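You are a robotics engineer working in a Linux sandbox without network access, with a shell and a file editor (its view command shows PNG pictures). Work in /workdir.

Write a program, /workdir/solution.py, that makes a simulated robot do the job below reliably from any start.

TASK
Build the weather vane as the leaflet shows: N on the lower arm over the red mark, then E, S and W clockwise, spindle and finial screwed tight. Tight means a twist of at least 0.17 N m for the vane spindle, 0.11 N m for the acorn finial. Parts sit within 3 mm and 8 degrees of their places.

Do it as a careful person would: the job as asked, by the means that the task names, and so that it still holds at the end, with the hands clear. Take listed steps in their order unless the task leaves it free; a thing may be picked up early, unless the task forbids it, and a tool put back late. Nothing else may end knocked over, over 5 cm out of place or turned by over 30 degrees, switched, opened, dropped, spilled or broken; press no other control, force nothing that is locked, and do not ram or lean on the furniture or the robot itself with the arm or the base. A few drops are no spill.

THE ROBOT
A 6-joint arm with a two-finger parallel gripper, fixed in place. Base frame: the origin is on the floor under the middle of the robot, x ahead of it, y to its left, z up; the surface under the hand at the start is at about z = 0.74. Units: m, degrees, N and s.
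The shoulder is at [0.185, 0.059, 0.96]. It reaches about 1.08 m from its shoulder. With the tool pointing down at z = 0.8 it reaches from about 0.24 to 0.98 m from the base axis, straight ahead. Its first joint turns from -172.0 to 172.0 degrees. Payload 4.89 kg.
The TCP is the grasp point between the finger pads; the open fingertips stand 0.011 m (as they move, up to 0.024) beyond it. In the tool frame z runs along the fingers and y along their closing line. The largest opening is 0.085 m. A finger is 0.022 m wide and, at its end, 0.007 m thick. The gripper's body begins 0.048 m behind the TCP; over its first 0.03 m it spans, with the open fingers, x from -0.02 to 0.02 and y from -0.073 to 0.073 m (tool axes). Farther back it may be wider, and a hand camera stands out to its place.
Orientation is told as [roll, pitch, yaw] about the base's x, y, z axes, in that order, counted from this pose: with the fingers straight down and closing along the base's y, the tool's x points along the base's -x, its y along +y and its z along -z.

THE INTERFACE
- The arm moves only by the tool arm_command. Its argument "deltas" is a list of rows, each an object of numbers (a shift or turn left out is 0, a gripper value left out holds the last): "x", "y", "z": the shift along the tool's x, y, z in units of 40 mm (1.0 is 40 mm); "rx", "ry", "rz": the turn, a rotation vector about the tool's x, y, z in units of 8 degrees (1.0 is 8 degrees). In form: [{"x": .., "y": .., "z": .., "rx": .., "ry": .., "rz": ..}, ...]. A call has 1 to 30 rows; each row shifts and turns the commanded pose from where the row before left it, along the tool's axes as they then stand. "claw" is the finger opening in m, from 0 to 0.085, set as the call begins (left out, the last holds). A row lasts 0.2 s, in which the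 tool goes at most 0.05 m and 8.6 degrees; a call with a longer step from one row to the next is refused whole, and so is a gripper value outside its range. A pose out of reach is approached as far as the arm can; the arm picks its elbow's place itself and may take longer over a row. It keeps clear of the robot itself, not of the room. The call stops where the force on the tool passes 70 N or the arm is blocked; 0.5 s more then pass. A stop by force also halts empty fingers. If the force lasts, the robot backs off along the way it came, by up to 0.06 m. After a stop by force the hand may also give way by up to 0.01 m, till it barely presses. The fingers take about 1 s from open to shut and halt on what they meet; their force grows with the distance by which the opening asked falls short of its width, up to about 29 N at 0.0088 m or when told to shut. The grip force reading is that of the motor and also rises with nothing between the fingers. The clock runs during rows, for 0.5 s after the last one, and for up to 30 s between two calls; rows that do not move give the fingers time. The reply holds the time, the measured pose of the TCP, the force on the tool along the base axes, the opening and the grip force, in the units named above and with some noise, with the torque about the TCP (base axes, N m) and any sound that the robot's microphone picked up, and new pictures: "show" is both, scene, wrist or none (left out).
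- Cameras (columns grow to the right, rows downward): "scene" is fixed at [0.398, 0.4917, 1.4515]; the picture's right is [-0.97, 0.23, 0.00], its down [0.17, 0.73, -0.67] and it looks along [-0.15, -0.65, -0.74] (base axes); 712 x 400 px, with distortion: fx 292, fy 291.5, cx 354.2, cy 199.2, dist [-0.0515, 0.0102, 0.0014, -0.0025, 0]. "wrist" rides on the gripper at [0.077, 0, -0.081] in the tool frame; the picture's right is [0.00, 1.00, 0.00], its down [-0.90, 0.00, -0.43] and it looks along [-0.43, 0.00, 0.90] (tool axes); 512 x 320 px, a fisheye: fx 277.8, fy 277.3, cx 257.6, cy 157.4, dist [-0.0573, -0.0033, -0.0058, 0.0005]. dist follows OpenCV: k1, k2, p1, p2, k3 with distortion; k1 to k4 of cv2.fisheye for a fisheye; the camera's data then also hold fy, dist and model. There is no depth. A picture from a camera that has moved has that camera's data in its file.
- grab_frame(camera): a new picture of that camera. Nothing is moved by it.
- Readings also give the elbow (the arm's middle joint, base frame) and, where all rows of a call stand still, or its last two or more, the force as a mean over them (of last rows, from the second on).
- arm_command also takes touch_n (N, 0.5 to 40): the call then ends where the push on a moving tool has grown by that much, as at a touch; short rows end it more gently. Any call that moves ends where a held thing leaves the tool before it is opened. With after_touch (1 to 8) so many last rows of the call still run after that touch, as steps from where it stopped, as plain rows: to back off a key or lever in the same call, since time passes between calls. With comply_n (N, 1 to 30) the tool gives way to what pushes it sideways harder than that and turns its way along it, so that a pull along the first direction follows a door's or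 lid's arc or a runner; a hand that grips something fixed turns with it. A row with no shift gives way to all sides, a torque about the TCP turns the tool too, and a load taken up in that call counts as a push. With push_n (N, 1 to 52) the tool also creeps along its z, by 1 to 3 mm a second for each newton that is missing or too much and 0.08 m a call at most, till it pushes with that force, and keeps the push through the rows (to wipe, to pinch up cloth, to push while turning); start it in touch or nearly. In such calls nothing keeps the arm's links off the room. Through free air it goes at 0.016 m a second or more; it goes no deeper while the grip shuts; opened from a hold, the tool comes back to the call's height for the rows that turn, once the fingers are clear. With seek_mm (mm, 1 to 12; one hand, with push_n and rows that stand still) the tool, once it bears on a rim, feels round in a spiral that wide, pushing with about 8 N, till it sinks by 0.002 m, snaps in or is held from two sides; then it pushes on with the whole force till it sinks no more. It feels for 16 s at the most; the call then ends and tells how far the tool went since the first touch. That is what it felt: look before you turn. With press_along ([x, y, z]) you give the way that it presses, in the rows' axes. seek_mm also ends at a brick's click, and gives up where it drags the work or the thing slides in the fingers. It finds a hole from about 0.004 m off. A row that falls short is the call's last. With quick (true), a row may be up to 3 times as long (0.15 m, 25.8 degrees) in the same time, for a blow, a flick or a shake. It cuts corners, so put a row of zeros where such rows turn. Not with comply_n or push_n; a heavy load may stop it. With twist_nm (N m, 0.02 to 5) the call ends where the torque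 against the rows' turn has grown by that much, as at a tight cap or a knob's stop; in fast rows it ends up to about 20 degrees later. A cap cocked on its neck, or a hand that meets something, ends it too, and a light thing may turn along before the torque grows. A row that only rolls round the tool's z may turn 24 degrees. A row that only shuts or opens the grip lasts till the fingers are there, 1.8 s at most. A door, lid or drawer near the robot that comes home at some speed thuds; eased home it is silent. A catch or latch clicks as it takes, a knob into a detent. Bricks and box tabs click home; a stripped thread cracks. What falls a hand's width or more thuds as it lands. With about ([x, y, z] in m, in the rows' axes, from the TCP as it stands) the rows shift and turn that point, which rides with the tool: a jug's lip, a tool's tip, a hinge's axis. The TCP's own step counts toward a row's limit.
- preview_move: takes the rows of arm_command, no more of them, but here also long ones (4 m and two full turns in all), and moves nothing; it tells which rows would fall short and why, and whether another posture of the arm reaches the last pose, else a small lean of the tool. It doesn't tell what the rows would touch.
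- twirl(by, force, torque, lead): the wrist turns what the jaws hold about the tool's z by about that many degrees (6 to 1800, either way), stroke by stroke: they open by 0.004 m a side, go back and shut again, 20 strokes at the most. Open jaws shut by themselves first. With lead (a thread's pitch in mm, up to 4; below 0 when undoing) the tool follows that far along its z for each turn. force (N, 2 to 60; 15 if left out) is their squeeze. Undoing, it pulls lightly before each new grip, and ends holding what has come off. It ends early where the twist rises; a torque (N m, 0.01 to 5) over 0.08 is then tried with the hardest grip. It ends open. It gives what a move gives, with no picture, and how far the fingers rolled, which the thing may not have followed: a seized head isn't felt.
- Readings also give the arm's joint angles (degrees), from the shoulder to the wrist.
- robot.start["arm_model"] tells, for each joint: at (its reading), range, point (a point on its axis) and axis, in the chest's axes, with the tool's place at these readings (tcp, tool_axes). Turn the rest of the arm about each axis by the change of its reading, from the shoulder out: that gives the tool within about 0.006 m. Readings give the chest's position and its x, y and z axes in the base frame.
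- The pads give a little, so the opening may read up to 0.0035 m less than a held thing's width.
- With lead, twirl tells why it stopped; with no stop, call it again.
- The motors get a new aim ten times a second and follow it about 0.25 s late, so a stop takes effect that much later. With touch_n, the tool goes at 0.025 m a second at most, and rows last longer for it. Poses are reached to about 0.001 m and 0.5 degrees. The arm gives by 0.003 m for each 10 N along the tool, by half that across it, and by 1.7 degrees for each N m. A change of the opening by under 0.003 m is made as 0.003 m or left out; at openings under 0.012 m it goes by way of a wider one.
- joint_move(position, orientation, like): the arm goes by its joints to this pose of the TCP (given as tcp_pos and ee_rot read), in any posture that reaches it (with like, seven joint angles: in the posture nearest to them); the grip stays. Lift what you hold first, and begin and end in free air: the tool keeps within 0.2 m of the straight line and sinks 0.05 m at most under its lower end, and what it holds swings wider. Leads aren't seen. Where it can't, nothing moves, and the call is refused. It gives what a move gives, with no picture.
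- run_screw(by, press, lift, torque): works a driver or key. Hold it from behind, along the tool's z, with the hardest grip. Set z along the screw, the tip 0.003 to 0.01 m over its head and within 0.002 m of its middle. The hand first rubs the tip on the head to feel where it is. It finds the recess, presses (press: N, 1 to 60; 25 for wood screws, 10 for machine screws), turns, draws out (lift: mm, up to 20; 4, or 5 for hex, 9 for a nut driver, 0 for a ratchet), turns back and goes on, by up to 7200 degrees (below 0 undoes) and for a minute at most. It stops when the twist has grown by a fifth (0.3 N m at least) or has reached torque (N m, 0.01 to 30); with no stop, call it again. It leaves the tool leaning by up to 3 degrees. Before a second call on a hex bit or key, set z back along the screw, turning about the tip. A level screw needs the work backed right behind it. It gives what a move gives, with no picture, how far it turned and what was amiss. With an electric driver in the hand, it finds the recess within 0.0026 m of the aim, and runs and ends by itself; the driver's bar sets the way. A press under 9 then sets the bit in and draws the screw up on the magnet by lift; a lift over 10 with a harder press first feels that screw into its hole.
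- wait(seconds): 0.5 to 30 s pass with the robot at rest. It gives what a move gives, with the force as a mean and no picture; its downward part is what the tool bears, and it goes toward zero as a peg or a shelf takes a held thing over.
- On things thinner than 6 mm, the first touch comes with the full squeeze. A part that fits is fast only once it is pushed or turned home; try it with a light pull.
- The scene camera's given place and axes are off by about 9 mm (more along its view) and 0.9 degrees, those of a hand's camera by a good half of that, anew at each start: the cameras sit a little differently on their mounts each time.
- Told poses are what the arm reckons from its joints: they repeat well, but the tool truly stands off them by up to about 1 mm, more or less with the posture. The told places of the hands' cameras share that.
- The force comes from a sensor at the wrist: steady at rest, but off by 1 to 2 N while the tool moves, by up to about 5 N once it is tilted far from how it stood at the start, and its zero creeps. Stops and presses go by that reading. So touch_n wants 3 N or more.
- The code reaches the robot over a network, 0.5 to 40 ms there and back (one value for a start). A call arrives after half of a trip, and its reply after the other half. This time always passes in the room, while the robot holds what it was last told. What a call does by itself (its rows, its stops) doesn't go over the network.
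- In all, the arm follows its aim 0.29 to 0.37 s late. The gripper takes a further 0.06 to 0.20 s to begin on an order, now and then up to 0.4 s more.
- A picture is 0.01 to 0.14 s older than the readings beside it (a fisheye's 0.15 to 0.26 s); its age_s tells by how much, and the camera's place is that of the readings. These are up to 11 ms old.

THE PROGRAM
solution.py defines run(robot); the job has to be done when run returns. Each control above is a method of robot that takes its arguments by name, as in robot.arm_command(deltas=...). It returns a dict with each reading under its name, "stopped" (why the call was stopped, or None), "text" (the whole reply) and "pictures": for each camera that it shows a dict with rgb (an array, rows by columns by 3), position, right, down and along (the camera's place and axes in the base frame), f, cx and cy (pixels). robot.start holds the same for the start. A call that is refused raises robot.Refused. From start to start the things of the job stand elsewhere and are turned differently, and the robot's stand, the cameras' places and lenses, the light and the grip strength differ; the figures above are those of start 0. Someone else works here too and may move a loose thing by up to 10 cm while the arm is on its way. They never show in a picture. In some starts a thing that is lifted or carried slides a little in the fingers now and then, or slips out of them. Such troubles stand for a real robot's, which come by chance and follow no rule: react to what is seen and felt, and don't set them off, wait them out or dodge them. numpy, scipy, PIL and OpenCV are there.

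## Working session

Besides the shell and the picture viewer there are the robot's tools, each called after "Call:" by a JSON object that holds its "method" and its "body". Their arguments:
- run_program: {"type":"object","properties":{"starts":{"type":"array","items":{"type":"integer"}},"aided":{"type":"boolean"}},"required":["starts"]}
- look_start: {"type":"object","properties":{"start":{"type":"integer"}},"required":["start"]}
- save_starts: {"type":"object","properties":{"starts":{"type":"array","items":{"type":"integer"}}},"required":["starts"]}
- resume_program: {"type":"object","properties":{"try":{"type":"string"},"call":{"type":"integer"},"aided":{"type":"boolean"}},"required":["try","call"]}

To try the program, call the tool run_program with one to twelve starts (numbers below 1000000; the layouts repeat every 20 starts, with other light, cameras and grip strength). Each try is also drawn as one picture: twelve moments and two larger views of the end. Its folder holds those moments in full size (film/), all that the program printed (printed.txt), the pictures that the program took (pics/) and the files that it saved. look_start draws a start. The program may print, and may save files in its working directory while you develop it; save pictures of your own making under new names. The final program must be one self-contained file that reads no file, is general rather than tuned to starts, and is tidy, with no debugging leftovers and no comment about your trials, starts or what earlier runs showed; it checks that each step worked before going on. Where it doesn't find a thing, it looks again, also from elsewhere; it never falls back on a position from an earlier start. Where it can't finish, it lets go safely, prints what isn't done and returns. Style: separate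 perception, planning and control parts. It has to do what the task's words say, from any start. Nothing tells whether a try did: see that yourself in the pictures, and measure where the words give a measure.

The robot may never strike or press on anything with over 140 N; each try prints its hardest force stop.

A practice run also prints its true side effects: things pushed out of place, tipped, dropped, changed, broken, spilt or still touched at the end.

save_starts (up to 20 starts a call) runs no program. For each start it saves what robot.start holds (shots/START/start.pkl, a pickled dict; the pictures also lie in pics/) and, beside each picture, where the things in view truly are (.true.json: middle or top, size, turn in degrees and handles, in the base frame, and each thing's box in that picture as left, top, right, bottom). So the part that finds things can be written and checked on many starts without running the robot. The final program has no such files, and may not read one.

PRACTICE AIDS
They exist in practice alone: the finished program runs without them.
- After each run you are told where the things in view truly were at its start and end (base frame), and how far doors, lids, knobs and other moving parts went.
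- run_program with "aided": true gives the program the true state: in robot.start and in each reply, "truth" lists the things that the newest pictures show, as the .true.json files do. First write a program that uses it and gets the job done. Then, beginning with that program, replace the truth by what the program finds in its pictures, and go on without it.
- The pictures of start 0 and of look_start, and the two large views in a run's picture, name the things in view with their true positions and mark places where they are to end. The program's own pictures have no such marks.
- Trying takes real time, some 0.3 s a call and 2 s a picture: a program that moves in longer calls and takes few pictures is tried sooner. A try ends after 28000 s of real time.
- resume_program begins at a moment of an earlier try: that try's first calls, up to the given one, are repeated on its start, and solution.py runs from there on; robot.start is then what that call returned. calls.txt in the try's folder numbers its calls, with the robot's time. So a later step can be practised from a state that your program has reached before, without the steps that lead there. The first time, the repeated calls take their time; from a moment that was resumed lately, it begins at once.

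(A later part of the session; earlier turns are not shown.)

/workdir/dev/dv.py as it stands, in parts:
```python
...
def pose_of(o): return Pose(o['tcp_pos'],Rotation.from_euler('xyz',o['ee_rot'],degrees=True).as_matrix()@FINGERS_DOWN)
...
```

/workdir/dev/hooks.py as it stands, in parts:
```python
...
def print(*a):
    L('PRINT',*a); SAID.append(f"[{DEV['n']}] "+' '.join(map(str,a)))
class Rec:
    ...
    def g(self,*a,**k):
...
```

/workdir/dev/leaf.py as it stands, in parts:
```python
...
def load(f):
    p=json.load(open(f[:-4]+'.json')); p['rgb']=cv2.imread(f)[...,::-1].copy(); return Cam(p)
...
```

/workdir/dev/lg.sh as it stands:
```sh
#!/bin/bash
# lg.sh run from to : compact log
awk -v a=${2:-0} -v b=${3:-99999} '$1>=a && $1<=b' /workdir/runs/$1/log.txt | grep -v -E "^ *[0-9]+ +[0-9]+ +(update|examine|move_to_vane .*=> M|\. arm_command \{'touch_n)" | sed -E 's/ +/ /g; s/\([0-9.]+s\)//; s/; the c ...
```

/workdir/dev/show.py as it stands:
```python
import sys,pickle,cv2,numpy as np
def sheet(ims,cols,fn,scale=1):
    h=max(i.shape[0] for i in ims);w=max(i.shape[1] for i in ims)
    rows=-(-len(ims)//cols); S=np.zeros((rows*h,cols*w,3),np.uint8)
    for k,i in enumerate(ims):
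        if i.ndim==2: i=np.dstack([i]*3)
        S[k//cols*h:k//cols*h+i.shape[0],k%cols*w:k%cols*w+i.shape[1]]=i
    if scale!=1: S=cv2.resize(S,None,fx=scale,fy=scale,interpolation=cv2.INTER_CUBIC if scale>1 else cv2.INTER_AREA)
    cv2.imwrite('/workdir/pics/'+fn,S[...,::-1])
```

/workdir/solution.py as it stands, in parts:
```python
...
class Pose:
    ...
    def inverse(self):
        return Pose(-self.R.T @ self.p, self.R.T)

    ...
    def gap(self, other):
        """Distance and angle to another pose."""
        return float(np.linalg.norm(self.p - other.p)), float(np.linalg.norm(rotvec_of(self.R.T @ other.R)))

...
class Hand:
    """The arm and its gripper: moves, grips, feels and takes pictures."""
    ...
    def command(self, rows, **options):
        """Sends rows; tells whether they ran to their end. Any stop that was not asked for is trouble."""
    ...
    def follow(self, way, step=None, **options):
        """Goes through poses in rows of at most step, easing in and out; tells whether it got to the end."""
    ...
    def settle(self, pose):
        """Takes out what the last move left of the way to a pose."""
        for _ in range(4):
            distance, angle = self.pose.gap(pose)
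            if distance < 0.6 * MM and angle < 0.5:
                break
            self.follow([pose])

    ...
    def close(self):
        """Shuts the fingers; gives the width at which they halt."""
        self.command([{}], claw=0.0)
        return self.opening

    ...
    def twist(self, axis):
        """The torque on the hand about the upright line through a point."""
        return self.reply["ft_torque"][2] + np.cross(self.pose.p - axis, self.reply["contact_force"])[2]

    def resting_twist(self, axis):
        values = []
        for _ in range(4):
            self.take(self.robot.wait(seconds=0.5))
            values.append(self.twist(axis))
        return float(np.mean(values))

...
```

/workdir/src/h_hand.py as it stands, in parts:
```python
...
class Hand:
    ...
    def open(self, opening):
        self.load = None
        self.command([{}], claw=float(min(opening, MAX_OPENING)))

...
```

```bash
cd /workdir; dev/lg.sh 032_start75 232 268 330;  dev/lg.sh 032_start75 441 480 160; cat dev/x31.py; cd dev; python3 x31.py 032_start75 032_start74 032_start76 032_start77 032_start78 032_start79 032_start82 032_start83 2>&1 | cut -c1-600
```

```text
 235 510 found spindle@[211, -445, 53]y-3l0<err[1.0, -0.9, -0.5] y-144 l0>
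 235 510 pick spindle@[211, -445, 53]y-3l0<err[1.0, -0.9, -0.5] y-144 l0> G(P[211.0, -444.9, 804.2]y87.1l180 w8/26 c0.0)
 237 514 last_look spindle@[211, -445, 53]y-3l0<err[1.0, -0.9, -0.5] y-144 l0> pic237 => P[-0.1, 0.4, -0.0]y-0.0l0 
 239 520 feel P[210.9, -444.5, 804.2]y87.1l180 5 => True P[211.1, -445.2, 804.5]y87.0l180[0.3, 0.1, 0.1] 
 242 523 . {'claw': 0.0} [0.2106, -0.4446, 0.8045] w 0.0079 F [0.0, 0.7, -0.2] 
 243 524 insert spindle M(G(P[211.0, -444.9, 804.2]y87.1l180 w8/26 c0.0) -> P[552.1, -276.3, 855.6]y44.8l0 s0)
 245 530 track_foot [pic245] => True [foot@[552, -276, 62]y90l0<err[0.2, -0.2, -0.9] y90 l0>] 
 247 533 feel P[552.3, -276.3, 923.8]y135.0l180 4 => False P[552.1, -276.0, 928.3]y135.0l180[0.4, 0.3, 0.3] 
 248 538 . {'push_n': 6, 'seek_mm': 4} [0.5523, -0.2759, 0.9282] w 0.0079 F [-0.2, 0.6, 0.7] the tool went since the first touch: [0.0001, 0.0001, -0.0001] | it sank and bears again, or is held from two sides
 248 538 screw spindle
 249 600 . twirl {'by': 900, 'force': 30, 'torque': 0.272, 'lead': 1.25} [0.5518, -0.2754, 0.9252] w 0.0145 F [0.1, 0.6, 0.0] fingers rolled: 900.0 | strokes: 7
 250 664 . twirl {'by': 900, 'force': 30, 'torque': 0.272, 'lead': 1.25} [0.5519, -0.2756, 0.9228] w 0.0139 F [-0.1, 0.6, 0.0] fingers rolled: 900.0 | strokes: 7
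 251 727 . twirl {'by': 900, 'force': 30, 'torque': 0.272, 'lead': 1.25} [0.5514, -0.2753, 0.9207] w 0.0139 F [0.1, 0.8, -0.1] fingers rolled: 900.0 | strokes: 7
 252 790 . twirl {'by': 900, 'force': 30, 'torque': 0.272, 'lead': 1.25} [0.5519, -0.275, 0.92] w 0.0145 F [0.1, 0.6, 0.1] fingers rolled: 900.0 | strokes: 7
 258 803 track_foot [pic256 pic258] => True [foot@[553, -277, 62]y90l0<err[0.7, -1.0, -0.9] y90 l0>] 
 258 803 seen_on_vane spindle [pic256 pic258] => spindle@[553, -276, 167]y89l0<err[0.7, -0.4, -1.9] y-89 l0> 
 258 803 on_vane spindle => spindle@[553, -276, 167]y89l0<err[0.7, -0.4, -1.9] y-89 l0> 
 258 803 tighten spindle
 258 803 wrench spindle
 260 811 feel P[543.3, -274.4, 889.5]y164.7l145 5 => True P[543.9, -273.9, 889.5]y164.6l145[0.6, -0.5, 0.9] 
 262 812 twist [0.553, -0.277, 0.74] => 0.06478 P[542.9, -274.4, 889.7]y164.9l145[0.8, -0.7, 0.9] 
 263 814 twist [0.553, -0.277, 0.74] => 0.05354 P[542.9, -274.4, 889.7]y164.9l145[0.9, -0.6, 0.8] 
 264 814 twist [0.553, -0.277, 0.74] => 0.06354 P[542.9, -274.4, 889.7]y164.9l145[0.9, -0.6, 0.7] 
 265 816 twist [0.553, -0.277, 0.74] => 0.05354 P[542.9, -274.4, 889.7]y164.9l145[0.9, -0.6, 0.8] 
 266 817 . {'claw': 0.0} [0.5433, -0.2736, 0.8894] w 0.0238 F [1.5, 2.5, 1.1] 
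 267 818 twist [0.553, -0.277, 0.74] => 0.1448 P[543.5, -272.9, 889.3]y160.7l145[2.5, 3.8, 1.2] 
 268 819 twist [0.553, -0.277, 0.74] => 0.1261 P[543.8, -272.3, 889.5]y156.5l145[1.1, 2.1, 0.5] 
 441 1056 twist [0.553, -0.277, 0.74] => 0.204 P[543.9, -272.4, 889.8]y156.3l145[-0.2, 0.8, 0.6] 
 442 1057 twist [0.553, -0.277, 0.74] => 0.2385 P[543.9, -271.7, 890.1]y151.9l145[-1.2, 2.1, 0.4] 
 443 1058 twist [0.553, -0.277, 0.74] => 0.1629 P[543.8, -270.8, 890.1]y147.7l145[-2.3, 4.8, 0.2] 
 444 1058 twist [0.553, -0.277, 0.74] => -0.02902 P[544.4, -270.1, 890.0]y142.9l145[-4.4, 5.0, 0.3] 
 445 1059 twist [0.553, -0.277, 0.74] => 0.0245 P[545.5, -270.2, 890.1]y138.9l145[-2.7, 3.5, 2.5] 
 446 1060 twist [0.553, -0.277, 0.74] => 0.186 P[546.4, -270.3, 890.3]y135.0l145[-1.2, 0.4, 2.3] 
 447 1061 twist [0.553, -0.277, 0.74] => 0.1138 P[546.9, -269.7, 890.1]y130.3l145[-2.8, -0.4, -0.2] 
 448 1062 twist [0.553, -0.277, 0.74] => 0.1335 P[547.6, -269.9, 890.1]y126.1l145[-1.2, -2.9, 1.8] 
 449 1063 twist [0.553, -0.277, 0.74] => 0.04585 P[548.6, -270.4, 890.1]y121.7l145[-1.7, -3.5, 1.4] 
 450 1064 twist [0.553, -0.277, 0.74] => 0.1655 P[549.0, -270.1, 890.1]y117.6l145[-0.1, -4.1, -0.1] 
 451 1064 twist [0.553, -0.277, 0.74] => 0.2606 P[549.0, -269.0, 890.3]y113.5l145[-3.1, -1.3, -0.4] 
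 453 1068 wrench spindle
 455 1075 feel P[543.2, -274.8, 889.5]y164.6l145 5 => True P[542.9, -275.1, 889.5]y164.2l145[0.6, -0.7, 0.7] 
 457 1077 twist [0.553, -0.277, 0.74] => 0.07483 P[543.6, -274.4, 889.6]y165.0l145[0.8, -0.8, 0.7] 
 458 1078 twist [0.553, -0.277, 0.74] => 0.07512 P[543.6, -274.4, 889.6]y165.0l145[0.7, -0.8, 0.6] 
 459 1079 twist [0.553, -0.277, 0.74] => 0.05422 P[543.6, -274.4, 889.6]y165.0l145[0.7, -0.7, 0.7] 
 460 1080 twist [0.553, -0.277, 0.74] => 0.05273 P[543.6, -274.4, 889.6]y165.0l145[0.9, -0.6, 0.7] 
 461 1081 . {'claw': 0.0} [0.5437, -0.2738, 0.8895] w 0.0238 F [1.3, 1.7, 1.1] 
 462 1082 twist [0.553, -0.277, 0.74] => 0.2227 P[543.6, -273.3, 889.5]y160.8l145[1.2, 3.6, 0.9] 
 463 1083 twist [0.553, -0.277, 0.74] => 0.2276 P[543.7, -272.4, 889.4]y156.6l145[-0.9, 1.9, 1.1] 
 464 1084 twist [0.553, -0.277, 0.74] => 0.09762 P[544.6, -272.3, 889.2]y152.1l145[1.1, 2.1, 0.4] 
 465 1085 twist [0.553, -0.277, 0.74] => 0.1695 P[544.3, -271.1, 889.3]y147.8l145[-1.1, 3.3, 1.0] 
 466 1086 twist [0.553, -0.277, 0.74] => 0.03184 P[545.5, -271.0, 889.6]y143.3l145[1.3, 2.8, 0.5] 
 467 1086 twist [0.553, -0.277, 0.74] => 0.1083 P[545.4, -270.3, 889.4]y139.1l145[-1.0, 4.0, 0.2] 
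 468 1087 twist [0.553, -0.277, 0.74] => 0.1803 P[546.5, -270.2, 889.4]y134.9l145[1.1, 0.3, 0.2] 
 469 1088 twist [0.553, -0.277, 0.74] => 0.1516 P[547.0, -269.9, 889.4]y130.8l145[1.2, -0.1, 0.0] 
 470 1089 twist [0.553, -0.277, 0.74] => 0.1287 P[547.4, -269.5, 889.3]y126.2l145[1.3, 0.2, 0.0] 
 471 1090 twist [0.553, -0.277, 0.74] => 0.0466 P[547.5, -268.9, 889.3]y122.1l145[1.1, 0.8, 0.0] 
 472 1091 twist [0.553, -0.277, 0.74] => 0.1444 P[548.5, -269.3, 889.5]y117.6l145[0.8, -0.2, 0.0] 
 473 1092 twist [0.553, -0.277, 0.74] => 0.1432 P[549.0, -269.3, 889.2]y113.8l145[1.2, -0.8, -0.2] 
 475 1095 straighten compass arm
 479 1101 track_foot [pic477 pic479] => True [foot@[554, -277, 62]y90l0<err[1.6, -1.0, -0.9] y90 l0>] 
 479 1101 seen_on_vane compass arm [pic477 pic479] => compass arm@[553, -277, 101]y88l0<err[1.0, -0.9, -0.7] y88 l0> 
 479 1101 turn_of compass arm => 1.301 
 479 1101 pinch compass arm compass arm
from dv import *
import re
for name in sys.argv[1:]:
    r=Run(name); out=[]; last=None
    tw={int(l.split()[0]):float(re.search(r'=> (\S+)',l).group(1)) for l in open(r.dir+'/log.txt') if ' twist [' in l}
    for n,c in enumerate(r.d['calls'],1):
        T={t['name']:t for t in c['r'].get('truth') or []}
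        s=T.get('vane spindle'); 
        if not s or s['centre'][2]>0.912 or s['centre'][2]<0.9: continue
        y=(s['yaw'],T.get('iron washer',{}).get('yaw'))
        if c['name']=='twirl': out.append(f"TW{n}:{y[0]:.0f}({(c['r']['stopped'] or '')[:50]})")
        elif 'about' in c['k']: out.append(f"{tw.get(n,0):.2f}@{y[0]:.0f}")
        elif y!=last: out.append(f"[{n}:{y[0]:.0f}/{y[1]}]")
        last=y
    print(name,' '.join(out)); print()
032_start75 TW250:-95() TW251:-88() TW252:-89() [266:-90/124.0] 0.14@-94 0.13@-98 0.19@-102 0.14@-105 0.10@-105 0.16@-105 0.11@-105 0.18@-106 0.20@-109 0.13@-110 0.05@-110 0.05@-110 0.24@-110 0.16@-110 0.09@-111 0.10@-111 0.20@-111 0.16@-111 0.13@-111 0.11@-111 0.13@-111 0.25@-111 0.11@-112 0.08@-112 0.24@-112 0.17@-112 0.04@-112 0.04@-112 0.13@-112 0.12@-113 0.12@-113 0.13@-113 0.13@-113 0.22@-113 0.18@-113 0.13@-113 0.21@-114 0.24@-114 0.17@-114 0.07@-114 0.09@-114 0.16@-114 0.10@-114 0.10@-114 0.09@-114 0.14@-115 0.13@-115 0.13@-115 0.25@-115 0.18@-115 0.09@-115 0.12@-115 0.03@-115 0.06@-11

032_start74 TW340:-111() TW341:-111(it turns too hard, or the strokes slip, at about 0) 0.10@-115 0.14@-118 0.15@-119 0.18@-122 0.22@-125 0.27@-126 0.34@-128 [376:-128/102.0] [392:-127/102.0] [430:-129/101.0] [477:-128/101.0] [538:-128/102.0] [557:-127/102.0] TW696:-127() TW697:-127() TW698:-139(the twist at the wrist rose to the torque asked fo)

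032_start76 

032_start77 TW265:-140() TW266:-140(it turns too hard, or the strokes slip, at about 0) 0.16@-144 0.20@-148 0.23@-150 0.35@-152 0.41@-156 0.45@-160 [304:-159/22.0] TW626:-159() TW627:-159() TW628:-169(the grip shut on nothing) 0.43@-169 0.35@-169 0.40@-169 0.39@-169 0.57@-169 0.65@-170 [648:-171/22.0]

032_start78 TW278:-92() TW279:-93() TW280:-95() 0.13@-99 0.13@-103 0.15@-108 0.24@-111 0.22@-112 0.14@-113 0.17@-113 0.07@-113 0.08@-113 0.02@-113 0.16@-114 0.20@-114 0.14@-114 0.09@-114 0.12@-115 0.31@-116 0.30@-118 0.25@-118 [334:-117/-105.0] [347:-116/-104.0] TW663:-116() TW664:-116() TW665:-121(the twist at the wrist rose to the torque asked fo)

032_start79 TW297:-102() TW298:-99(it turns too hard, or the strokes slip, at about 0) 0.16@-103 0.05@-107 0.14@-111 0.12@-114 0.21@-117 0.21@-119 0.18@-119 0.13@-119 0.21@-120 0.22@-122 0.16@-122 0.12@-122 0.18@-123 0.21@-123 0.31@-123 0.11@-123 0.15@-123 0.19@-124 0.20@-124 0.16@-124 0.19@-124 0.18@-124 0.09@-125 0.16@-125 0.15@-125 0.16@-125 0.21@-125 0.26@-125 0.12@-125 0.13@-126 0.20@-126 0.11@-126 0.03@-126 0.11@-126 0.04@-126 0.15@-126 [382:-125/114.0] [562:-124/115.0] [563:-124/114.0] [575:-125/114.0] TW741:-125() TW742:-125() TW743:-126(the twist at the wrist rose to the torque asked 

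032_start82 TW243:-123() TW244:-120(it turns too hard, or the strokes slip, at about 0) 0.26@-124 0.17@-128 0.23@-133 0.34@-137 0.41@-141 0.42@-144 [276:-144/149.0] [303:-143/149.0] TW514:-143() TW515:-143() TW516:-151(the twist at the wrist rose to the torque asked fo)

032_start83 [245:-104/63.0] [248:-104/64.0] [250:-97/65.0] [252:-94/64.0] TW295:102() TW296:104(it turns too hard, or the strokes slip, at about 0) 0.18@100 0.20@96 0.27@91 0.25@88 0.33@84 0.37@82 0.36@82 [341:82/67.0] [391:82/66.0] [418:82/67.0] [626:83/67.0] TW684:83() TW685:83() TW686:73(the twist at the wrist rose to the torque asked fo)
```

```bash
cd /workdir; cat src/b_kit*
```

```text
# ======================================================================================================================
# The kit: every part is a set of convex pieces, with its origin at the bottom of its hole or tenon and z up as built
# ======================================================================================================================

def lathe(*profile, sides=24):
    """Solid of revolution through (radius, height) pairs."""
    return np.vstack([[heading(a) * r + UP * z for a in np.arange(sides) * 360 / sides] for r, z in profile]) * MM


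def block(xs, ys, zs):
    return np.array(list(product(xs, ys, zs)), float) * MM


def plate(outline, thickness):
    """Upright plate with an outline in x and z."""
    return np.array([(x, y, z) for x, z in outline for y in (-thickness / 2, thickness / 2)], float) * MM


def ball(radius, height):
    heights = radius * np.sin(np.linspace(-1, 1, 11) * np.arcsin(height / 2 / radius))
    return lathe(*[(np.sqrt(radius ** 2 - z ** 2), z + height / 2) for z in heights])


def letter(*strokes):
    """A letter on its bar and tenon; each stroke is a convex outline in x and z."""
    return [block((-6, 6), (-3, 3), (0, 16)), block((-17, 17), (-3, 3), (16, 20))] + [plate(s, 6) for s in strokes]


def bar(x0, x1, z0, z1):
    return list(product((x0, x1), (z0, z1)))


def slant(x0, z0, x1, z1, half):
    return [(x0 - half, z0), (x0 + half, z0), (x1 - half, z1), (x1 + half, z1)]


def bent(*spine):
    """Strokes, 6 mm wide, along a curved line."""
    spine = np.array(spine, float)
    side = unit(np.gradient(spine, axis=0))[:, ::-1] * (3, -3)
    return [np.vstack([spine[i:i + 2] + side[i:i + 2], spine[i:i + 2] - side[i:i + 2]]) for i in range(len(spine) - 1)]


def skin(piece, spacing):
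    """Points that cover the surface of a convex piece about evenly."""
    points = []
    for a, b, c in piece[ConvexHull(piece).simplices]:
        n = int(max(np.linalg.norm(b - a), np.linalg.norm(c - a), np.linalg.norm(c - b)) / spacing * 2) + 1
        u, v = np.triu_indices(n + 1)
        points.append(a + np.outer(u, b - a) / n + np.outer(n - v, c - a) / n)
    points = np.vstack([piece] + points)
    return points[np.unique(np.round(points / spacing), axis=0, return_index=True)[1]]


@dataclass(frozen=True)
class Grip:
    """Where the pads take a part (mm): the point between them, their closing line, the width there, and how far the
    fingertips should reach past that point. In a loose grip the part may turn to a smaller width."""
    point: tuple
    axis: tuple
    width: float
    depth: float
    loose: bool = False


@dataclass(eq=False)
class Kind:
    """A sort of part. Its rests are the turns about its x axis in which it can lie on the table, its tips those from
    which it falls to a more upright rest. Its handles are grips that only serve to drag it. Its last pieces may be
    polished, and then mirror what is around them. A ball may lie any way up, which only its bore (radius) shows."""
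    name: str
    tone: str
    pieces: list
    grips: tuple = ()
    rests: tuple = (0,)
    tips: tuple = ()
    handles: tuple = ()
    round: bool = False
    polished: int = 0
    bore: float = 0.0
    spacing: float = 3 * MM

    @cached_property
    def cloud(self):
        return np.vstack([skin(piece, self.spacing) for piece in self.pieces])

    @cached_property
    def corners(self):
        return np.vstack(self.pieces)

    @cached_property
    def middle(self):
        return (self.corners.min(0) + self.corners.max(0)) / 2

    @cached_property
    def radius(self):
        return float(np.linalg.norm(self.corners - self.middle, axis=1).max())

    def resting(self, rest, place=(0.0, 0.0), yaw=0.0):
        """The pose in which the part lies on the table with its middle over the place."""
        R = turn(UP * yaw) @ turn(X * rest)
        p = np.array([place[0], place[1], 0.0]) - R @ self.middle
        p[2] = TABLE_Z - (self.corners @ R[2]).min()
        return Pose(p, R)


@dataclass(eq=False)
class Thing:
    kind: Kind
    pose: Pose

    @property
    def middle(self):
        return self.pose(self.kind.middle)

    @property
    def cloud(self):
        return self.pose(self.kind.cloud)

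    @property
    def bottom(self):
        return float(self.pose(self.kind.corners)[:, 2].min())

    @property
    def rest(self):
        """The rest of its kind that is nearest to how it lies."""
        return min(self.kind.rests, key=lambda rest: angle_between(turn(X * rest)[2], self.pose.R[2]))


def round_part(name, tone, pieces, grip, rests, tips=(), bore=0.0):
    height, width, depth = grip
    return Kind(name, tone, pieces, (Grip((0, 0, height), Y, width, depth),), rests, tips, round=True, bore=bore)


def letter_part(name, pieces, aside, *edge_grips):
    """A letter is taken by its faces, off-centre if a pad could wedge between its strokes; lying flat, by its edges."""
    grips = Grip((aside, 0, 48), Y, 6, 12), Grip((0, 0, 18), X, 34, 1.8), *edge_grips
    return Kind(name, "brass", pieces, grips, (0, 90, -90))


PLATE = np.array([heading(quarter + a) * 14 + heading(quarter + 45) * 54 * np.sqrt(2) + UP * z
                  for quarter in (0, 90, 180, 270) for a in range(0, 91, 18) for z in (0, 12)]) * MM
POST = Kind("post", "iron", [lathe((7.8, 12), (7.8, 92)), block((-5.5, 5.5), (-5.5, 5.5), (92, 106)),
                             lathe((4, 106), (4, 125), sides=12)])
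FOOT = Kind("foot", "iron", [PLATE, *POST.pieces], spacing=4 * MM)
MARK = Kind("red mark", "copper", [np.array([(x, y, z) for x, y in ((35, -15.5), (35, 15.5), (65, 0))
                                             for z in (12, 12.3)]) * MM])
SKIRT = round_part("iron skirt", "iron", [lathe((26, 0), (26, 6), (21, 10), (13, 15)), lathe((13, 15), (12.5, 22))],
                   (3.5, 52, 2.3), (0, 180, 130), (45,))
LARGE_BALL = round_part("large copper ball", "copper", [ball(24, 42)], (21, 48, 17), (0, 90), bore=8.5)
COLLAR = round_part("wide brass collar", "brass", [lathe((12, 0), (14.5, 4), (14.5, 11), (12, 15))],
                    (7.5, 29, 6), (0, 90))
ARM = Kind("compass arm", "iron", [block((-94, 94), (-11, 11), (0, 8)), block((94, 116), (-8.5, 8.5), (0, 20)),
                                   block((-116, -94), (-8.5, 8.5), (0, 20))],
           (Grip((0, 0, 4), Y, 22, 2.8), Grip((0, 5, 4), UP, 8, 2)), (0, 90, 180), (50, 140),
           tuple(grip for end in (-1, 1) for grip in (
               Grip((75 * end, 0, 4), Y, 22, 2.8), Grip((75 * end, 5, 4), UP, 8, 2),
               Grip((105 * end, 0, 19.5), X, 22, 1.5))))
WASHER = round_part("iron washer", "iron", [lathe((15.6, 0), (15.6, 8))], (4, 31, 2.8), (0,))
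SPINDLE = Kind("spindle", "iron", [lathe((12, 0), (12, 30)), lathe((4, 30), (4, 98), sides=12),
                                   lathe((3, 98), (3, 107), sides=12)],
               (Grip((0, 0, 51), Y, 8, 11), Grip((0, 0, 20), Y, 24, 7)), (0, 90), round=True, polished=2)
NORTH = letter_part("letter N", letter(bar(-17, -11, 20, 63), bar(11, 17, 20, 63), slant(13.3, 20, -13.3, 63, 3.7)),
                    4, Grip((0, 0, 40), X, 34, 1.8))
EAST = letter_part("letter E", letter(bar(-17, -11, 20, 63), bar(-11, 17, 20, 26), bar(-11, 11.5, 38.5, 44.5),
                                      bar(-11, 17, 57, 63)), 0, Grip((-2.75, 0, 41.5), X, 28.5, 1.8))
SOUTH = letter_part("letter S", letter(*bent((12, 55), (7, 59), (0, 60), (-7, 59), (-12, 55.5), (-13, 50), (-10, 45),
                                             (10, 38), (13, 33), (12, 27), (7, 23.5), (0, 23), (-7, 24), (-12, 28))),
                    0, Grip((-0.5, 0, 54.5), X, 30, 1.8))
WEST = letter_part("letter W", letter(slant(-10.5, 20, -21.3, 63, 3.2), slant(-10.5, 20, 0, 54, 3.2),
                                      slant(10.5, 20, 0, 54, 3.2), slant(10.5, 20, 21.3, 63, 3.2)),
                   0, Grip((0, 0, 45), X, 44, 1.8))
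SMALL_BALL = round_part("small copper ball", "copper", [ball(16, 28)], (14, 32, 11), (0, 90), bore=4.5)
RING = round_part("small brass ring", "brass", [lathe((8, 0), (10, 2.5), (10, 5.5), (8, 8))], (4, 20, 2.8), (0,))
ARROW = Kind("vane arrow", "iron",
             [lathe((10, 0), (10, 26)), lathe((3, -100), (3, 108), sides=10) @ turn(Y * 90).T + UP * 13 * MM,
              plate([(107, 1.5), (107, 24.5), (150, 13)], 4),
              plate([(-90, 15), (-50, 15), (-50, 20), (-60, 27), (-80, 27), (-90, 20)], 4),
              plate(bar(-80, -60, 27, 42), 4), plate([(-84, 42), (-54, 42), (-40, 50), (-40, 56), (-107, 56)], 4)],
             (Grip((0, 0, 16), Y, 20, 10), Grip((0, 0, 23), X, 20, 3), Grip((-24, 0, 13), UP, 6, 7),
              Grip((24, 0, 13), UP, 6, 7)), (0, 90, -90),
             handles=(Grip((55, 0, 13), UP, 6, 3), Grip((90, 0, 13), UP, 6, 3), Grip((-66, 0, 33), UP, 46, 1.5)))
FINIAL = round_part("acorn finial", "brass",
                    [lathe((8, 0), (9, 1.5), (9, 4), (7, 10)),
                     lathe((7, 10), (10, 13), (11.6, 16.5), (12, 20), (11, 24), (8.5, 28.5), (5.5, 32.5)),
                     lathe((5.5, 32.5), (0.7, 41))], (19.5, 24, 7), (0, 83, 115))
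LETTERS = (NORTH, SOUTH, EAST, WEST)
RACK = Kind("letter rack", "pale", [block((-140, 140), (-30, 30), (0, 24))], spacing=4 * MM)
RACK_SLOTS = [Pose((x * MM, 0, 9 * MM)) for x in (-105, -35, 35, 105)]
FIXTURES = (RACK,
            Kind("peg block", "pale", [block((-50, 50), (-30, 30), (0, 12)), lathe((4, 12), (4, 32), sides=8)]),
            Kind("cradle", "pale", [block((54, 66), (-50, 50), (0, 12)), block((-66, -54), (-50, 50), (0, 12)),
                                    block((-54, 54), (-12, 12), (0, 4))]))
LEAFLET = Kind("leaflet", "white", [np.array([(x, y + s * 0.47, 15 + s * 0.883) for x in (-210, 210)
                                              for y in (0, 8) for s in (0, 300)]) * MM], spacing=10 * MM)

# The gripper in the tool frame, as boxes (low corner, high corner).
EYE = Pose((0.077, 0.0, -0.081), np.array([(0, 1, 0), (-0.9026, 0, -0.4305), (-0.4305, 0, 0.9026)]).T)
MAX_OPENING = 0.085


def fingertip(opening):
    """How far the fingertips stand beyond the TCP."""
    return float(np.interp(opening / MM, (0, 12, 25, 40, 55, 70, 85), (23.8, 24.4, 24, 22.4, 19.6, 15.9, 10.5))) * MM


@lru_cache(maxsize=256)
def finger_boxes(opening):
    inner, tip = opening / 2 / MM, fingertip(opening) / MM
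    right = np.array([((-11, inner, tip - 8), (11, inner + 7.5, tip)),
                      ((-11, inner, tip - 38), (11, inner + 13, tip - 8)),
                      ((-14, inner + 2, tip - 52), (14, inner + 30, tip - 39)),
                      ((-19, inner + 8, -60), (19, inner * 0.6 + 48, tip - 50))]) * MM
    left = right * (1, -1, 1)
    return np.sort(np.vstack([right, left]), axis=1)


@lru_cache(maxsize=256)
def hand_boxes(opening):
    span, knuckles = 67 + 7 * opening / MAX_OPENING, 78 + 20 * opening / MAX_OPENING
    body = [((-20, -span, -knuckles), (20, span, -48)), ((-20, -44, -107), (20, 44, -78)),
            ((-39, -39, -160), (39, 39, -107)), ((-46, -46, -300), (46, 46, -160))]
    fittings = [((62, -17, -125), (107, 17, -79)), ((39, -8, -137), (70, 8, -108)), ((-61, -22, -129), (-32, 22, -83))]
    return np.vstack([finger_boxes(opening), np.array(body + fittings) * MM])


@dataclass(frozen=True)
class Step:
    """One part of the leaflet (mm over the table): the height of its seat, the height at which it meets its post or
    socket, where it stands and how it is turned against the red mark, and for a screw the twist that is tight."""
    kind: Kind
    seat: float
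    entry: float
    place: tuple = (0, 0)
    yaw: float = 0.0
    tight: float = 0.0

    def thing(self, foot):
        return Thing(self.kind, foot * upright(np.array([*self.place, self.seat]) * MM, self.yaw))

    def goals(self, foot):
        """All poses of the part that look the same."""
        pose = self.thing(foot).pose
        spacing = 15 if self.kind.round else 180 if self.kind is ARM else 360
        return [pose.turned(UP * spin) for spin in range(0, 360, spacing)]


STEPS = (Step(SKIRT, 12, 125), Step(LARGE_BALL, 34, 125), Step(COLLAR, 76, 125),
         Step(ARM, 92, 125), Step(ARM, 100, 125, yaw=90), Step(WASHER, 108, 125), Step(SPINDLE, 116, 125, tight=0.17),
         Step(NORTH, 97, 112, (105, 0)), Step(SOUTH, 97, 112, (-105, 0)),
         Step(EAST, 105, 120, (0, -105), 90), Step(WEST, 105, 120, (0, 105), 90),
         Step(SMALL_BALL, 146, 223), Step(RING, 174, 223), Step(ARROW, 182, 223), Step(RING, 208, 223),
         Step(FINIAL, 216, 223, tight=0.11))


@dataclass(frozen=True)
class Play:
    """A kind of part that can turn on the vane, and the turn that is left alone. To set it straight, the fingertips
    close to the opening about one of the spots (mm)."""
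    kind: Kind
    allowed: float
    spots: tuple
    opening: float


ARM_PLAY = Play(ARM, 0.7, ((-105, 0, 10), (105, 0, 10)), 16)
STRAIGHTEN_AFTER = {SPINDLE: [ARM_PLAY], WEST: [ARM_PLAY],
                    FINIAL: [replace(ARM_PLAY, allowed=1.1), Play(ARROW, 3.0, ((58, 0, 5), (80, 0, 5)), 8)]}
```

```bash
cd /workdir/dev; export OMP_NUM_THREADS=1; cat > x61.py <<'E'
from dv import *
for d in sorted(glob.glob('/workdir/runs/02[4-9]_*')+glob.glob('/workdir/runs/03*')):
    if not os.path.exists(d+'/log.pkl'): continue
    try: D=pickle.load(open(d+'/log.pkl','rb'))
    except Exception as e: print(d,e); continue
    C=D['calls']; groups=[]; zero=[]; cur=None
    foot=None
    for n,c in enumerate(C):
        r=c['r']
        if c['name']=='wait':
            if cur is not None: cur=None; zero=[]
            zero.append(r)
        elif 'about' in c['k']:
            P=pose_of(r); ax=P(np.array(c['k']['about']))
            tw=lambda r:r['ft_torque'][2]+np.cross(np.array(r['tcp_pos'])-ax,r['contact_force'])[2]
            if cur is None: cur=dict(z=r['tcp_pos'][2],t=[],g=r['grasp_force'],w=r['width'],y=[]); groups.append(cur)
            cur['t'].append(tw(r)-np.mean([tw(z) for z in zero[-4:]]))
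    sp=[g for g in groups if g['z']<0.92]; fi=[g for g in groups if g['z']>=0.92]
    def s(G):
        if not G: return '-'
        t=sorted(sum([g['t'] for g in G],[]))
        return f"n{len(G)} grip {G[0]['g']:.1f} w{G[0]['w']*1000:.1f} top {np.round(t[-3:],2)} med {np.median(t):.2f}"
    print(os.path.basename(d),'S:',s(sp),'| F:',s(fi))
E
python3 x61.py
```

```text
024_start0 S: - | F: -
024_start1 S: - | F: -
024_start10 S: n1 grip 27.7 w23.7 top [0.29 0.32 0.39] med 0.29 | F: -
024_start18 S: n2 grip 27.3 w23.6 top [0.26 0.28 0.3 ] med 0.15 | F: -
024_start2 S: n1 grip 20.7 w24.0 top [0.29 0.33 0.4 ] med 0.25 | F: -
024_start6 S: - | F: -
024_start8 S: - | F: -
024_start9 S: n1 grip 43.1 w23.5 top [0.34 0.35 0.42] med 0.29 | F: -
025_start0 S: n1 grip 28.6 w23.6 top [0.29 0.32 0.39] med 0.20 | F: -
025_start21 S: n1 grip 43.7 w23.8 top [0.31 0.34 0.41] med 0.26 | F: -
025_start22 S: n1 grip 44.8 w23.5 top [0.35 0.46 0.55] med 0.23 | F: -
025_start28 S: n1 grip 21.9 w23.9 top [0.27 0.3  0.31] med 0.19 | F: -
025_start29 S: n1 grip 38.6 w23.7 top [0.22 0.35 0.37] med 0.20 | F: -
025_start38 S: - | F: -
025_start39 S: n3 grip 22.9 w23.6 top [0.21 0.24 0.27] med 0.13 | F: -
025_start6 S: n2 grip 43.8 w24.0 top [0.33 0.35 0.36] med 0.19 | F: -
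026_start39 S: - | F: -
027_start49 S: n1 grip 26.4 w23.7 top [0.29 0.34 0.35] med 0.18 | F: -
027_start50 S: n1 grip 40.1 w24.1 top [0.28 0.31 0.36] med 0.20 | F: -
027_start51 S: n1 grip 32.1 w23.5 top [0.26 0.35 0.4 ] med 0.22 | F: -
027_start52 S: n1 grip 24.8 w23.5 top [0.26 0.27 0.31] med 0.21 | F: -
027_start56 S: n1 grip 29.0 w23.9 top [0.26 0.27 0.28] med 0.20 | F: -
027_start57 S: n1 grip 20.9 w23.6 top [0.23 0.27 0.28] med 0.20 | F: -
027_start58 S: n1 grip 22.7 w24.1 top [0.26 0.29 0.35] med 0.22 | F: -
027_start59 S: n1 grip 41.8 w23.9 top [0.35 0.36 0.37] med 0.31 | F: -
028_start60 S: n3 grip 28.8 w23.6 top [0.24 0.24 0.24] med 0.09 | F: -
028_start61 S: n1 grip 34.9 w24.0 top [0.27 0.31 0.32] med 0.18 | F: -
028_start62 S: n1 grip 36.5 w23.7 top [0.26 0.27 0.31] med 0.17 | F: -
028_start63 S: n1 grip 43.3 w24.1 top [0.36 0.4  0.5 ] med 0.23 | F: -
028_start64 S: n1 grip 32.5 w23.6 top [0.28 0.34 0.39] med 0.27 | F: -
028_start65 S: n1 grip 44.3 w23.6 top [0.36 0.41 0.46] med 0.30 | F: -
029_start65 S: - | F: -
030_start66 S: n1 grip 38.9 w24.0 top [0.29 0.35 0.36] med 0.25 | F: -
030_start67 S: n1 grip 22.0 w23.5 top [0.25 0.26 0.28] med 0.15 | F: -
030_start68 S: n1 grip 34.3 w24.1 top [0.26 0.28 0.3 ] med 0.16 | F: -
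030_start69 S: n1 grip 30.7 w23.8 top [0.29 0.3  0.32] med 0.26 | F: -
030_start70 S: n1 grip 31.8 w24.0 top [0.22 0.31 0.41] med 0.20 | F: -
030_start71 S: n1 grip 21.1 w23.6 top [0.24 0.3  0.32] med 0.19 | F: -
030_start72 S: n1 grip 34.5 w23.9 top [0.27 0.29 0.32] med 0.16 | F: -
030_start73 S: n1 grip 21.6 w23.4 top [0.27 0.33 0.39] med 0.23 | F: -
032_start74 S: n1 grip 37.9 w24.1 top [0.24 0.29 0.36] med 0.20 | F: -
032_start75 S: n9 grip 21.3 w23.8 top [0.2  0.21 0.27] med 0.08 | F: -
032_start76 S: - | F: -
032_start77 S: n1 grip 37.4 w24.0 top [0.3  0.36 0.4 ] med 0.24 | F: n1 grip 36.8 w24.4 top [0.15 0.29 0.38] med 0.14
032_start78 S: n2 grip 37.9 w23.5 top [0.31 0.37 0.38] med 0.17 | F: -
032_start79 S: n3 grip 25.0 w23.5 top [0.24 0.25 0.28] med 0.15 | F: -
032_start82 S: n1 grip 42.7 w23.6 top [0.25 0.32 0.33] med 0.21 | F: -
032_start83 S: n1 grip 39.6 w23.5 top [0.29 0.33 0.33] med 0.23 | F: -
```

```bash
cd /workdir; cat build.sh; cat > dev/exp_twist.py <<'E'


def run(robot):
    h = Hand(robot)
    axis = np.array([0.5525, -0.2765, 0.74])
    home = h.pose
    def yaw():
        return [(t['yaw']) for t in h.reply.get('truth', []) if t['name'] == 'vane spindle']
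    def spin(step, n, **o):
        about = h.pose.inverse()(np.append(axis[:2], h.pose.p[2]))
        row = dict(zip(("rx", "ry", "rz"), map(float, h.pose.R[2] * step / 8)))
        h.command([row] * n, about=about.tolist(), **o)
    def again():
        h.open(0.044); h.follow([home]); h.settle(home); z = h.resting_twist(axis); h.close(); return z
    print('start', yaw(), h.opening)
    for step, n, o in [(-4.3, 12, dict(twist_nm=0.15)), (-4.3, 12, dict(twist_nm=0.2)), (-4.3, 12, dict(twist_nm=0.25)), (-4.3, 12, dict(twist_nm=0.3)), (-4.3, 12, dict(twist_nm=0.4)),
                       (-8.5, 6, dict(twist_nm=0.25)), (-8.5, 6, dict(twist_nm=0.3)), (-8.5, 6, dict(twist_nm=0.4)), (-17, 3, dict(quick=True)), (-17, 3, dict(quick=True)),
                       (-1.5, 30, dict(twist_nm=0.2)), (-1.5, 30, dict(twist_nm=0.25))]:
        z = again(); y0 = yaw()
        try:
            spin(step, n, **o)
        except Trouble as t:
            print('trouble', t)
        print(step, n, o, 'turned', round(home.gap(h.pose)[1], 1), 'spindle', y0, yaw(), 'twist', round(h.twist(axis) - z, 3), h.reply['ft_torque'], h.reply['contact_force'], h.reply['stopped'])
    h.open(0.044)
E
cat src/a_* src/b_* src/c_* src/d_* src/e_* src/f_* src/g_* src/h_* dev/exp_twist.py > solution.py; python3 -c "import ast;ast.parse(open('solution.py').read())"
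```

```text
#!/bin/bash
cd /workdir; cat src/[a-z]_*.py > solution.py; for f in "$@"; do cat dev/$f.py >> solution.py; done; python -c "import ast;ast.parse(open('solution.py').read())"; wc -l solution.py
```

Call:
{"method": "resume_program", "body": {"try": "032_start75", "call": 286, "aided": true}}

```text
start 75: the program ran to its end; ended at 993 s after 113 calls; force stops 0; side effects: none; picture: runs/033_start75/film.png
truly, at the start (base frame, m): vane foot middle [0.552, -0.276, 0.803], turned 90.0 degrees; iron skirt middle [0.322, -0.321, 0.751], turned -16.0 degrees; large copper ball middle [0.45, -0.088, 0.761], turned -164.0 degrees; wide brass collar middle [0.192, -0.37, 0.748], turned 77.0 degrees; compass arm middle [0.79, -0.116, 0.762], turned -152.0 degrees; compass arm middle [0.858, -0.147, 0.762], turned -136.0 degrees; iron washer middle [0.34, -0.223, 0.744], turned 110.0 degrees; small copper ball middle [0.31, -0.596, 0.754], turned 6.0 degrees; small brass ring middle [0.243, -0.388, 0.744], turned 146.0 degrees; vane arrow middle [0.437, -0.513, 0.78], turned 145.0 degrees; small brass ring middle [0.258, -0.473, 0.744], turned 74.0 degrees; east letter middle [0.732, 0.054, 0.78], turned -141.0 degrees; north letter middle [0.677, 0.01, 0.78], turned -141.0 degrees; west letter middle [0.623, -0.033, 0.78], turned -141.0 degrees; south letter middle [0.568, -0.077, 0.78], turned -141.0 degrees; vane spindle middle [0.21, -0.444, 0.794], turned -144.0 degrees
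truly, at the end (base frame, m): vane foot middle [0.552, -0.277, 0.803], turned 89.0 degrees; iron skirt middle [0.552, -0.277, 0.763], turned 8.0 degrees; large copper ball middle [0.552, -0.277, 0.795], turned 180.0 degrees; wide brass collar middle [0.552, -0.278, 0.823], turned 106.0 degrees; compass arm middle [0.552, -0.277, 0.842], turned 88.0 degrees; compass arm middle [0.552, -0.277, 0.85], turned 177.0 degrees; iron washer middle [0.551, -0.278, 0.852], turned 120.0 degrees; small copper ball middle [0.31, -0.596, 0.754], turned 6.0 degrees; small brass ring middle [0.243, -0.388, 0.744], turned 146.0 degrees; vane arrow middle [0.437, -0.513, 0.78], turned 145.0 degrees; small brass ring middle [0.258, -0.473, 0.744], turned 74.0 degrees; east letter middle [0.732, 0.054, 0.78], turned -141.0 degrees; north letter middle [0.677, 0.01, 0.78], turned -141.0 degrees; vane spindle middle [0.552, -0.277, 0.909], turned -118.0 degrees; acorn finial middle [0.115, -0.465, 0.752], turned -134.0 degrees; peg block middle [0.494, -0.511, 0.756], turned -129.0 degrees
start [-110.0] 0.0446
-4.3 12 {'twist_nm': 0.15} turned 0.9 spindle [-110.0] [-110.0] twist -0.066 [0.11, 0.18, -0.01] [1.4, 0.0, 0.8] stopped in row 2: the torque grew by the amount asked; the commanded pose is now the measured one
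-4.3 12 {'twist_nm': 0.2} turned 0.2 spindle [-110.0] [-110.0] twist -0.053 [0.08, 0.21, -0.01] [1.4, 0.1, 0.4] stopped in row 2: the torque grew by the amount asked; the commanded pose is now the measured one
-4.3 12 {'twist_nm': 0.25} turned 51.5 spindle [-110.0] [-111.0] twist 0.017 [-0.04, 0.1, 0.05] [1.0, -0.3, -0.3] None
-4.3 12 {'twist_nm': 0.3} turned 51.8 spindle [-111.0] [-112.0] twist 0.045 [-0.05, 0.19, 0.06] [-1.1, -1.5, -0.4] None
-4.3 12 {'twist_nm': 0.4} turned 51.6 spindle [-112.0] [-112.0] twist -0.052 [-0.07, 0.18, 0.01] [0.2, -1.6, -0.1] None
-8.5 6 {'twist_nm': 0.25} turned 50.7 spindle [-112.0] [-113.0] twist 0.064 [-0.04, 0.09, 0.12] [0.6, 0.6, -0.6] None
-8.5 6 {'twist_nm': 0.3} turned 51.1 spindle [-113.0] [-113.0] twist 0.025 [-0.14, 0.08, 0.1] [1.0, 0.8, 0.0] None
-8.5 6 {'twist_nm': 0.4} turned 50.8 spindle [-113.0] [-114.0] twist 0.02 [0.02, 0.15, 0.09] [1.5, 0.9, -0.4] None
-17 3 {'quick': True} turned 50.8 spindle [-114.0] [-116.0] twist 0.003 [-0.1, 0.17, 0.09] [3.2, 1.4, -0.7] None
-17 3 {'quick': True} turned 50.8 spindle [-116.0] [-117.0] twist 0.132 [-0.1, 0.14, 0.17] [2.9, -2.0, -0.4] None
-1.5 30 {'twist_nm': 0.2} turned 3.2 spindle [-117.0] [-117.0] twist -0.025 [0.08, 0.18, 0.0] [0.8, -0.3, 0.3] stopped in row 3: the torque grew by the amount asked; the commanded pose is now the measured one
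-1.5 30 {'twist_nm': 0.25} turned 44.6 spindle [-117.0] [-118.0] twist 0.031 [-0.12, 0.12, 0.1] [1.7, -0.6, 2.6] None
```

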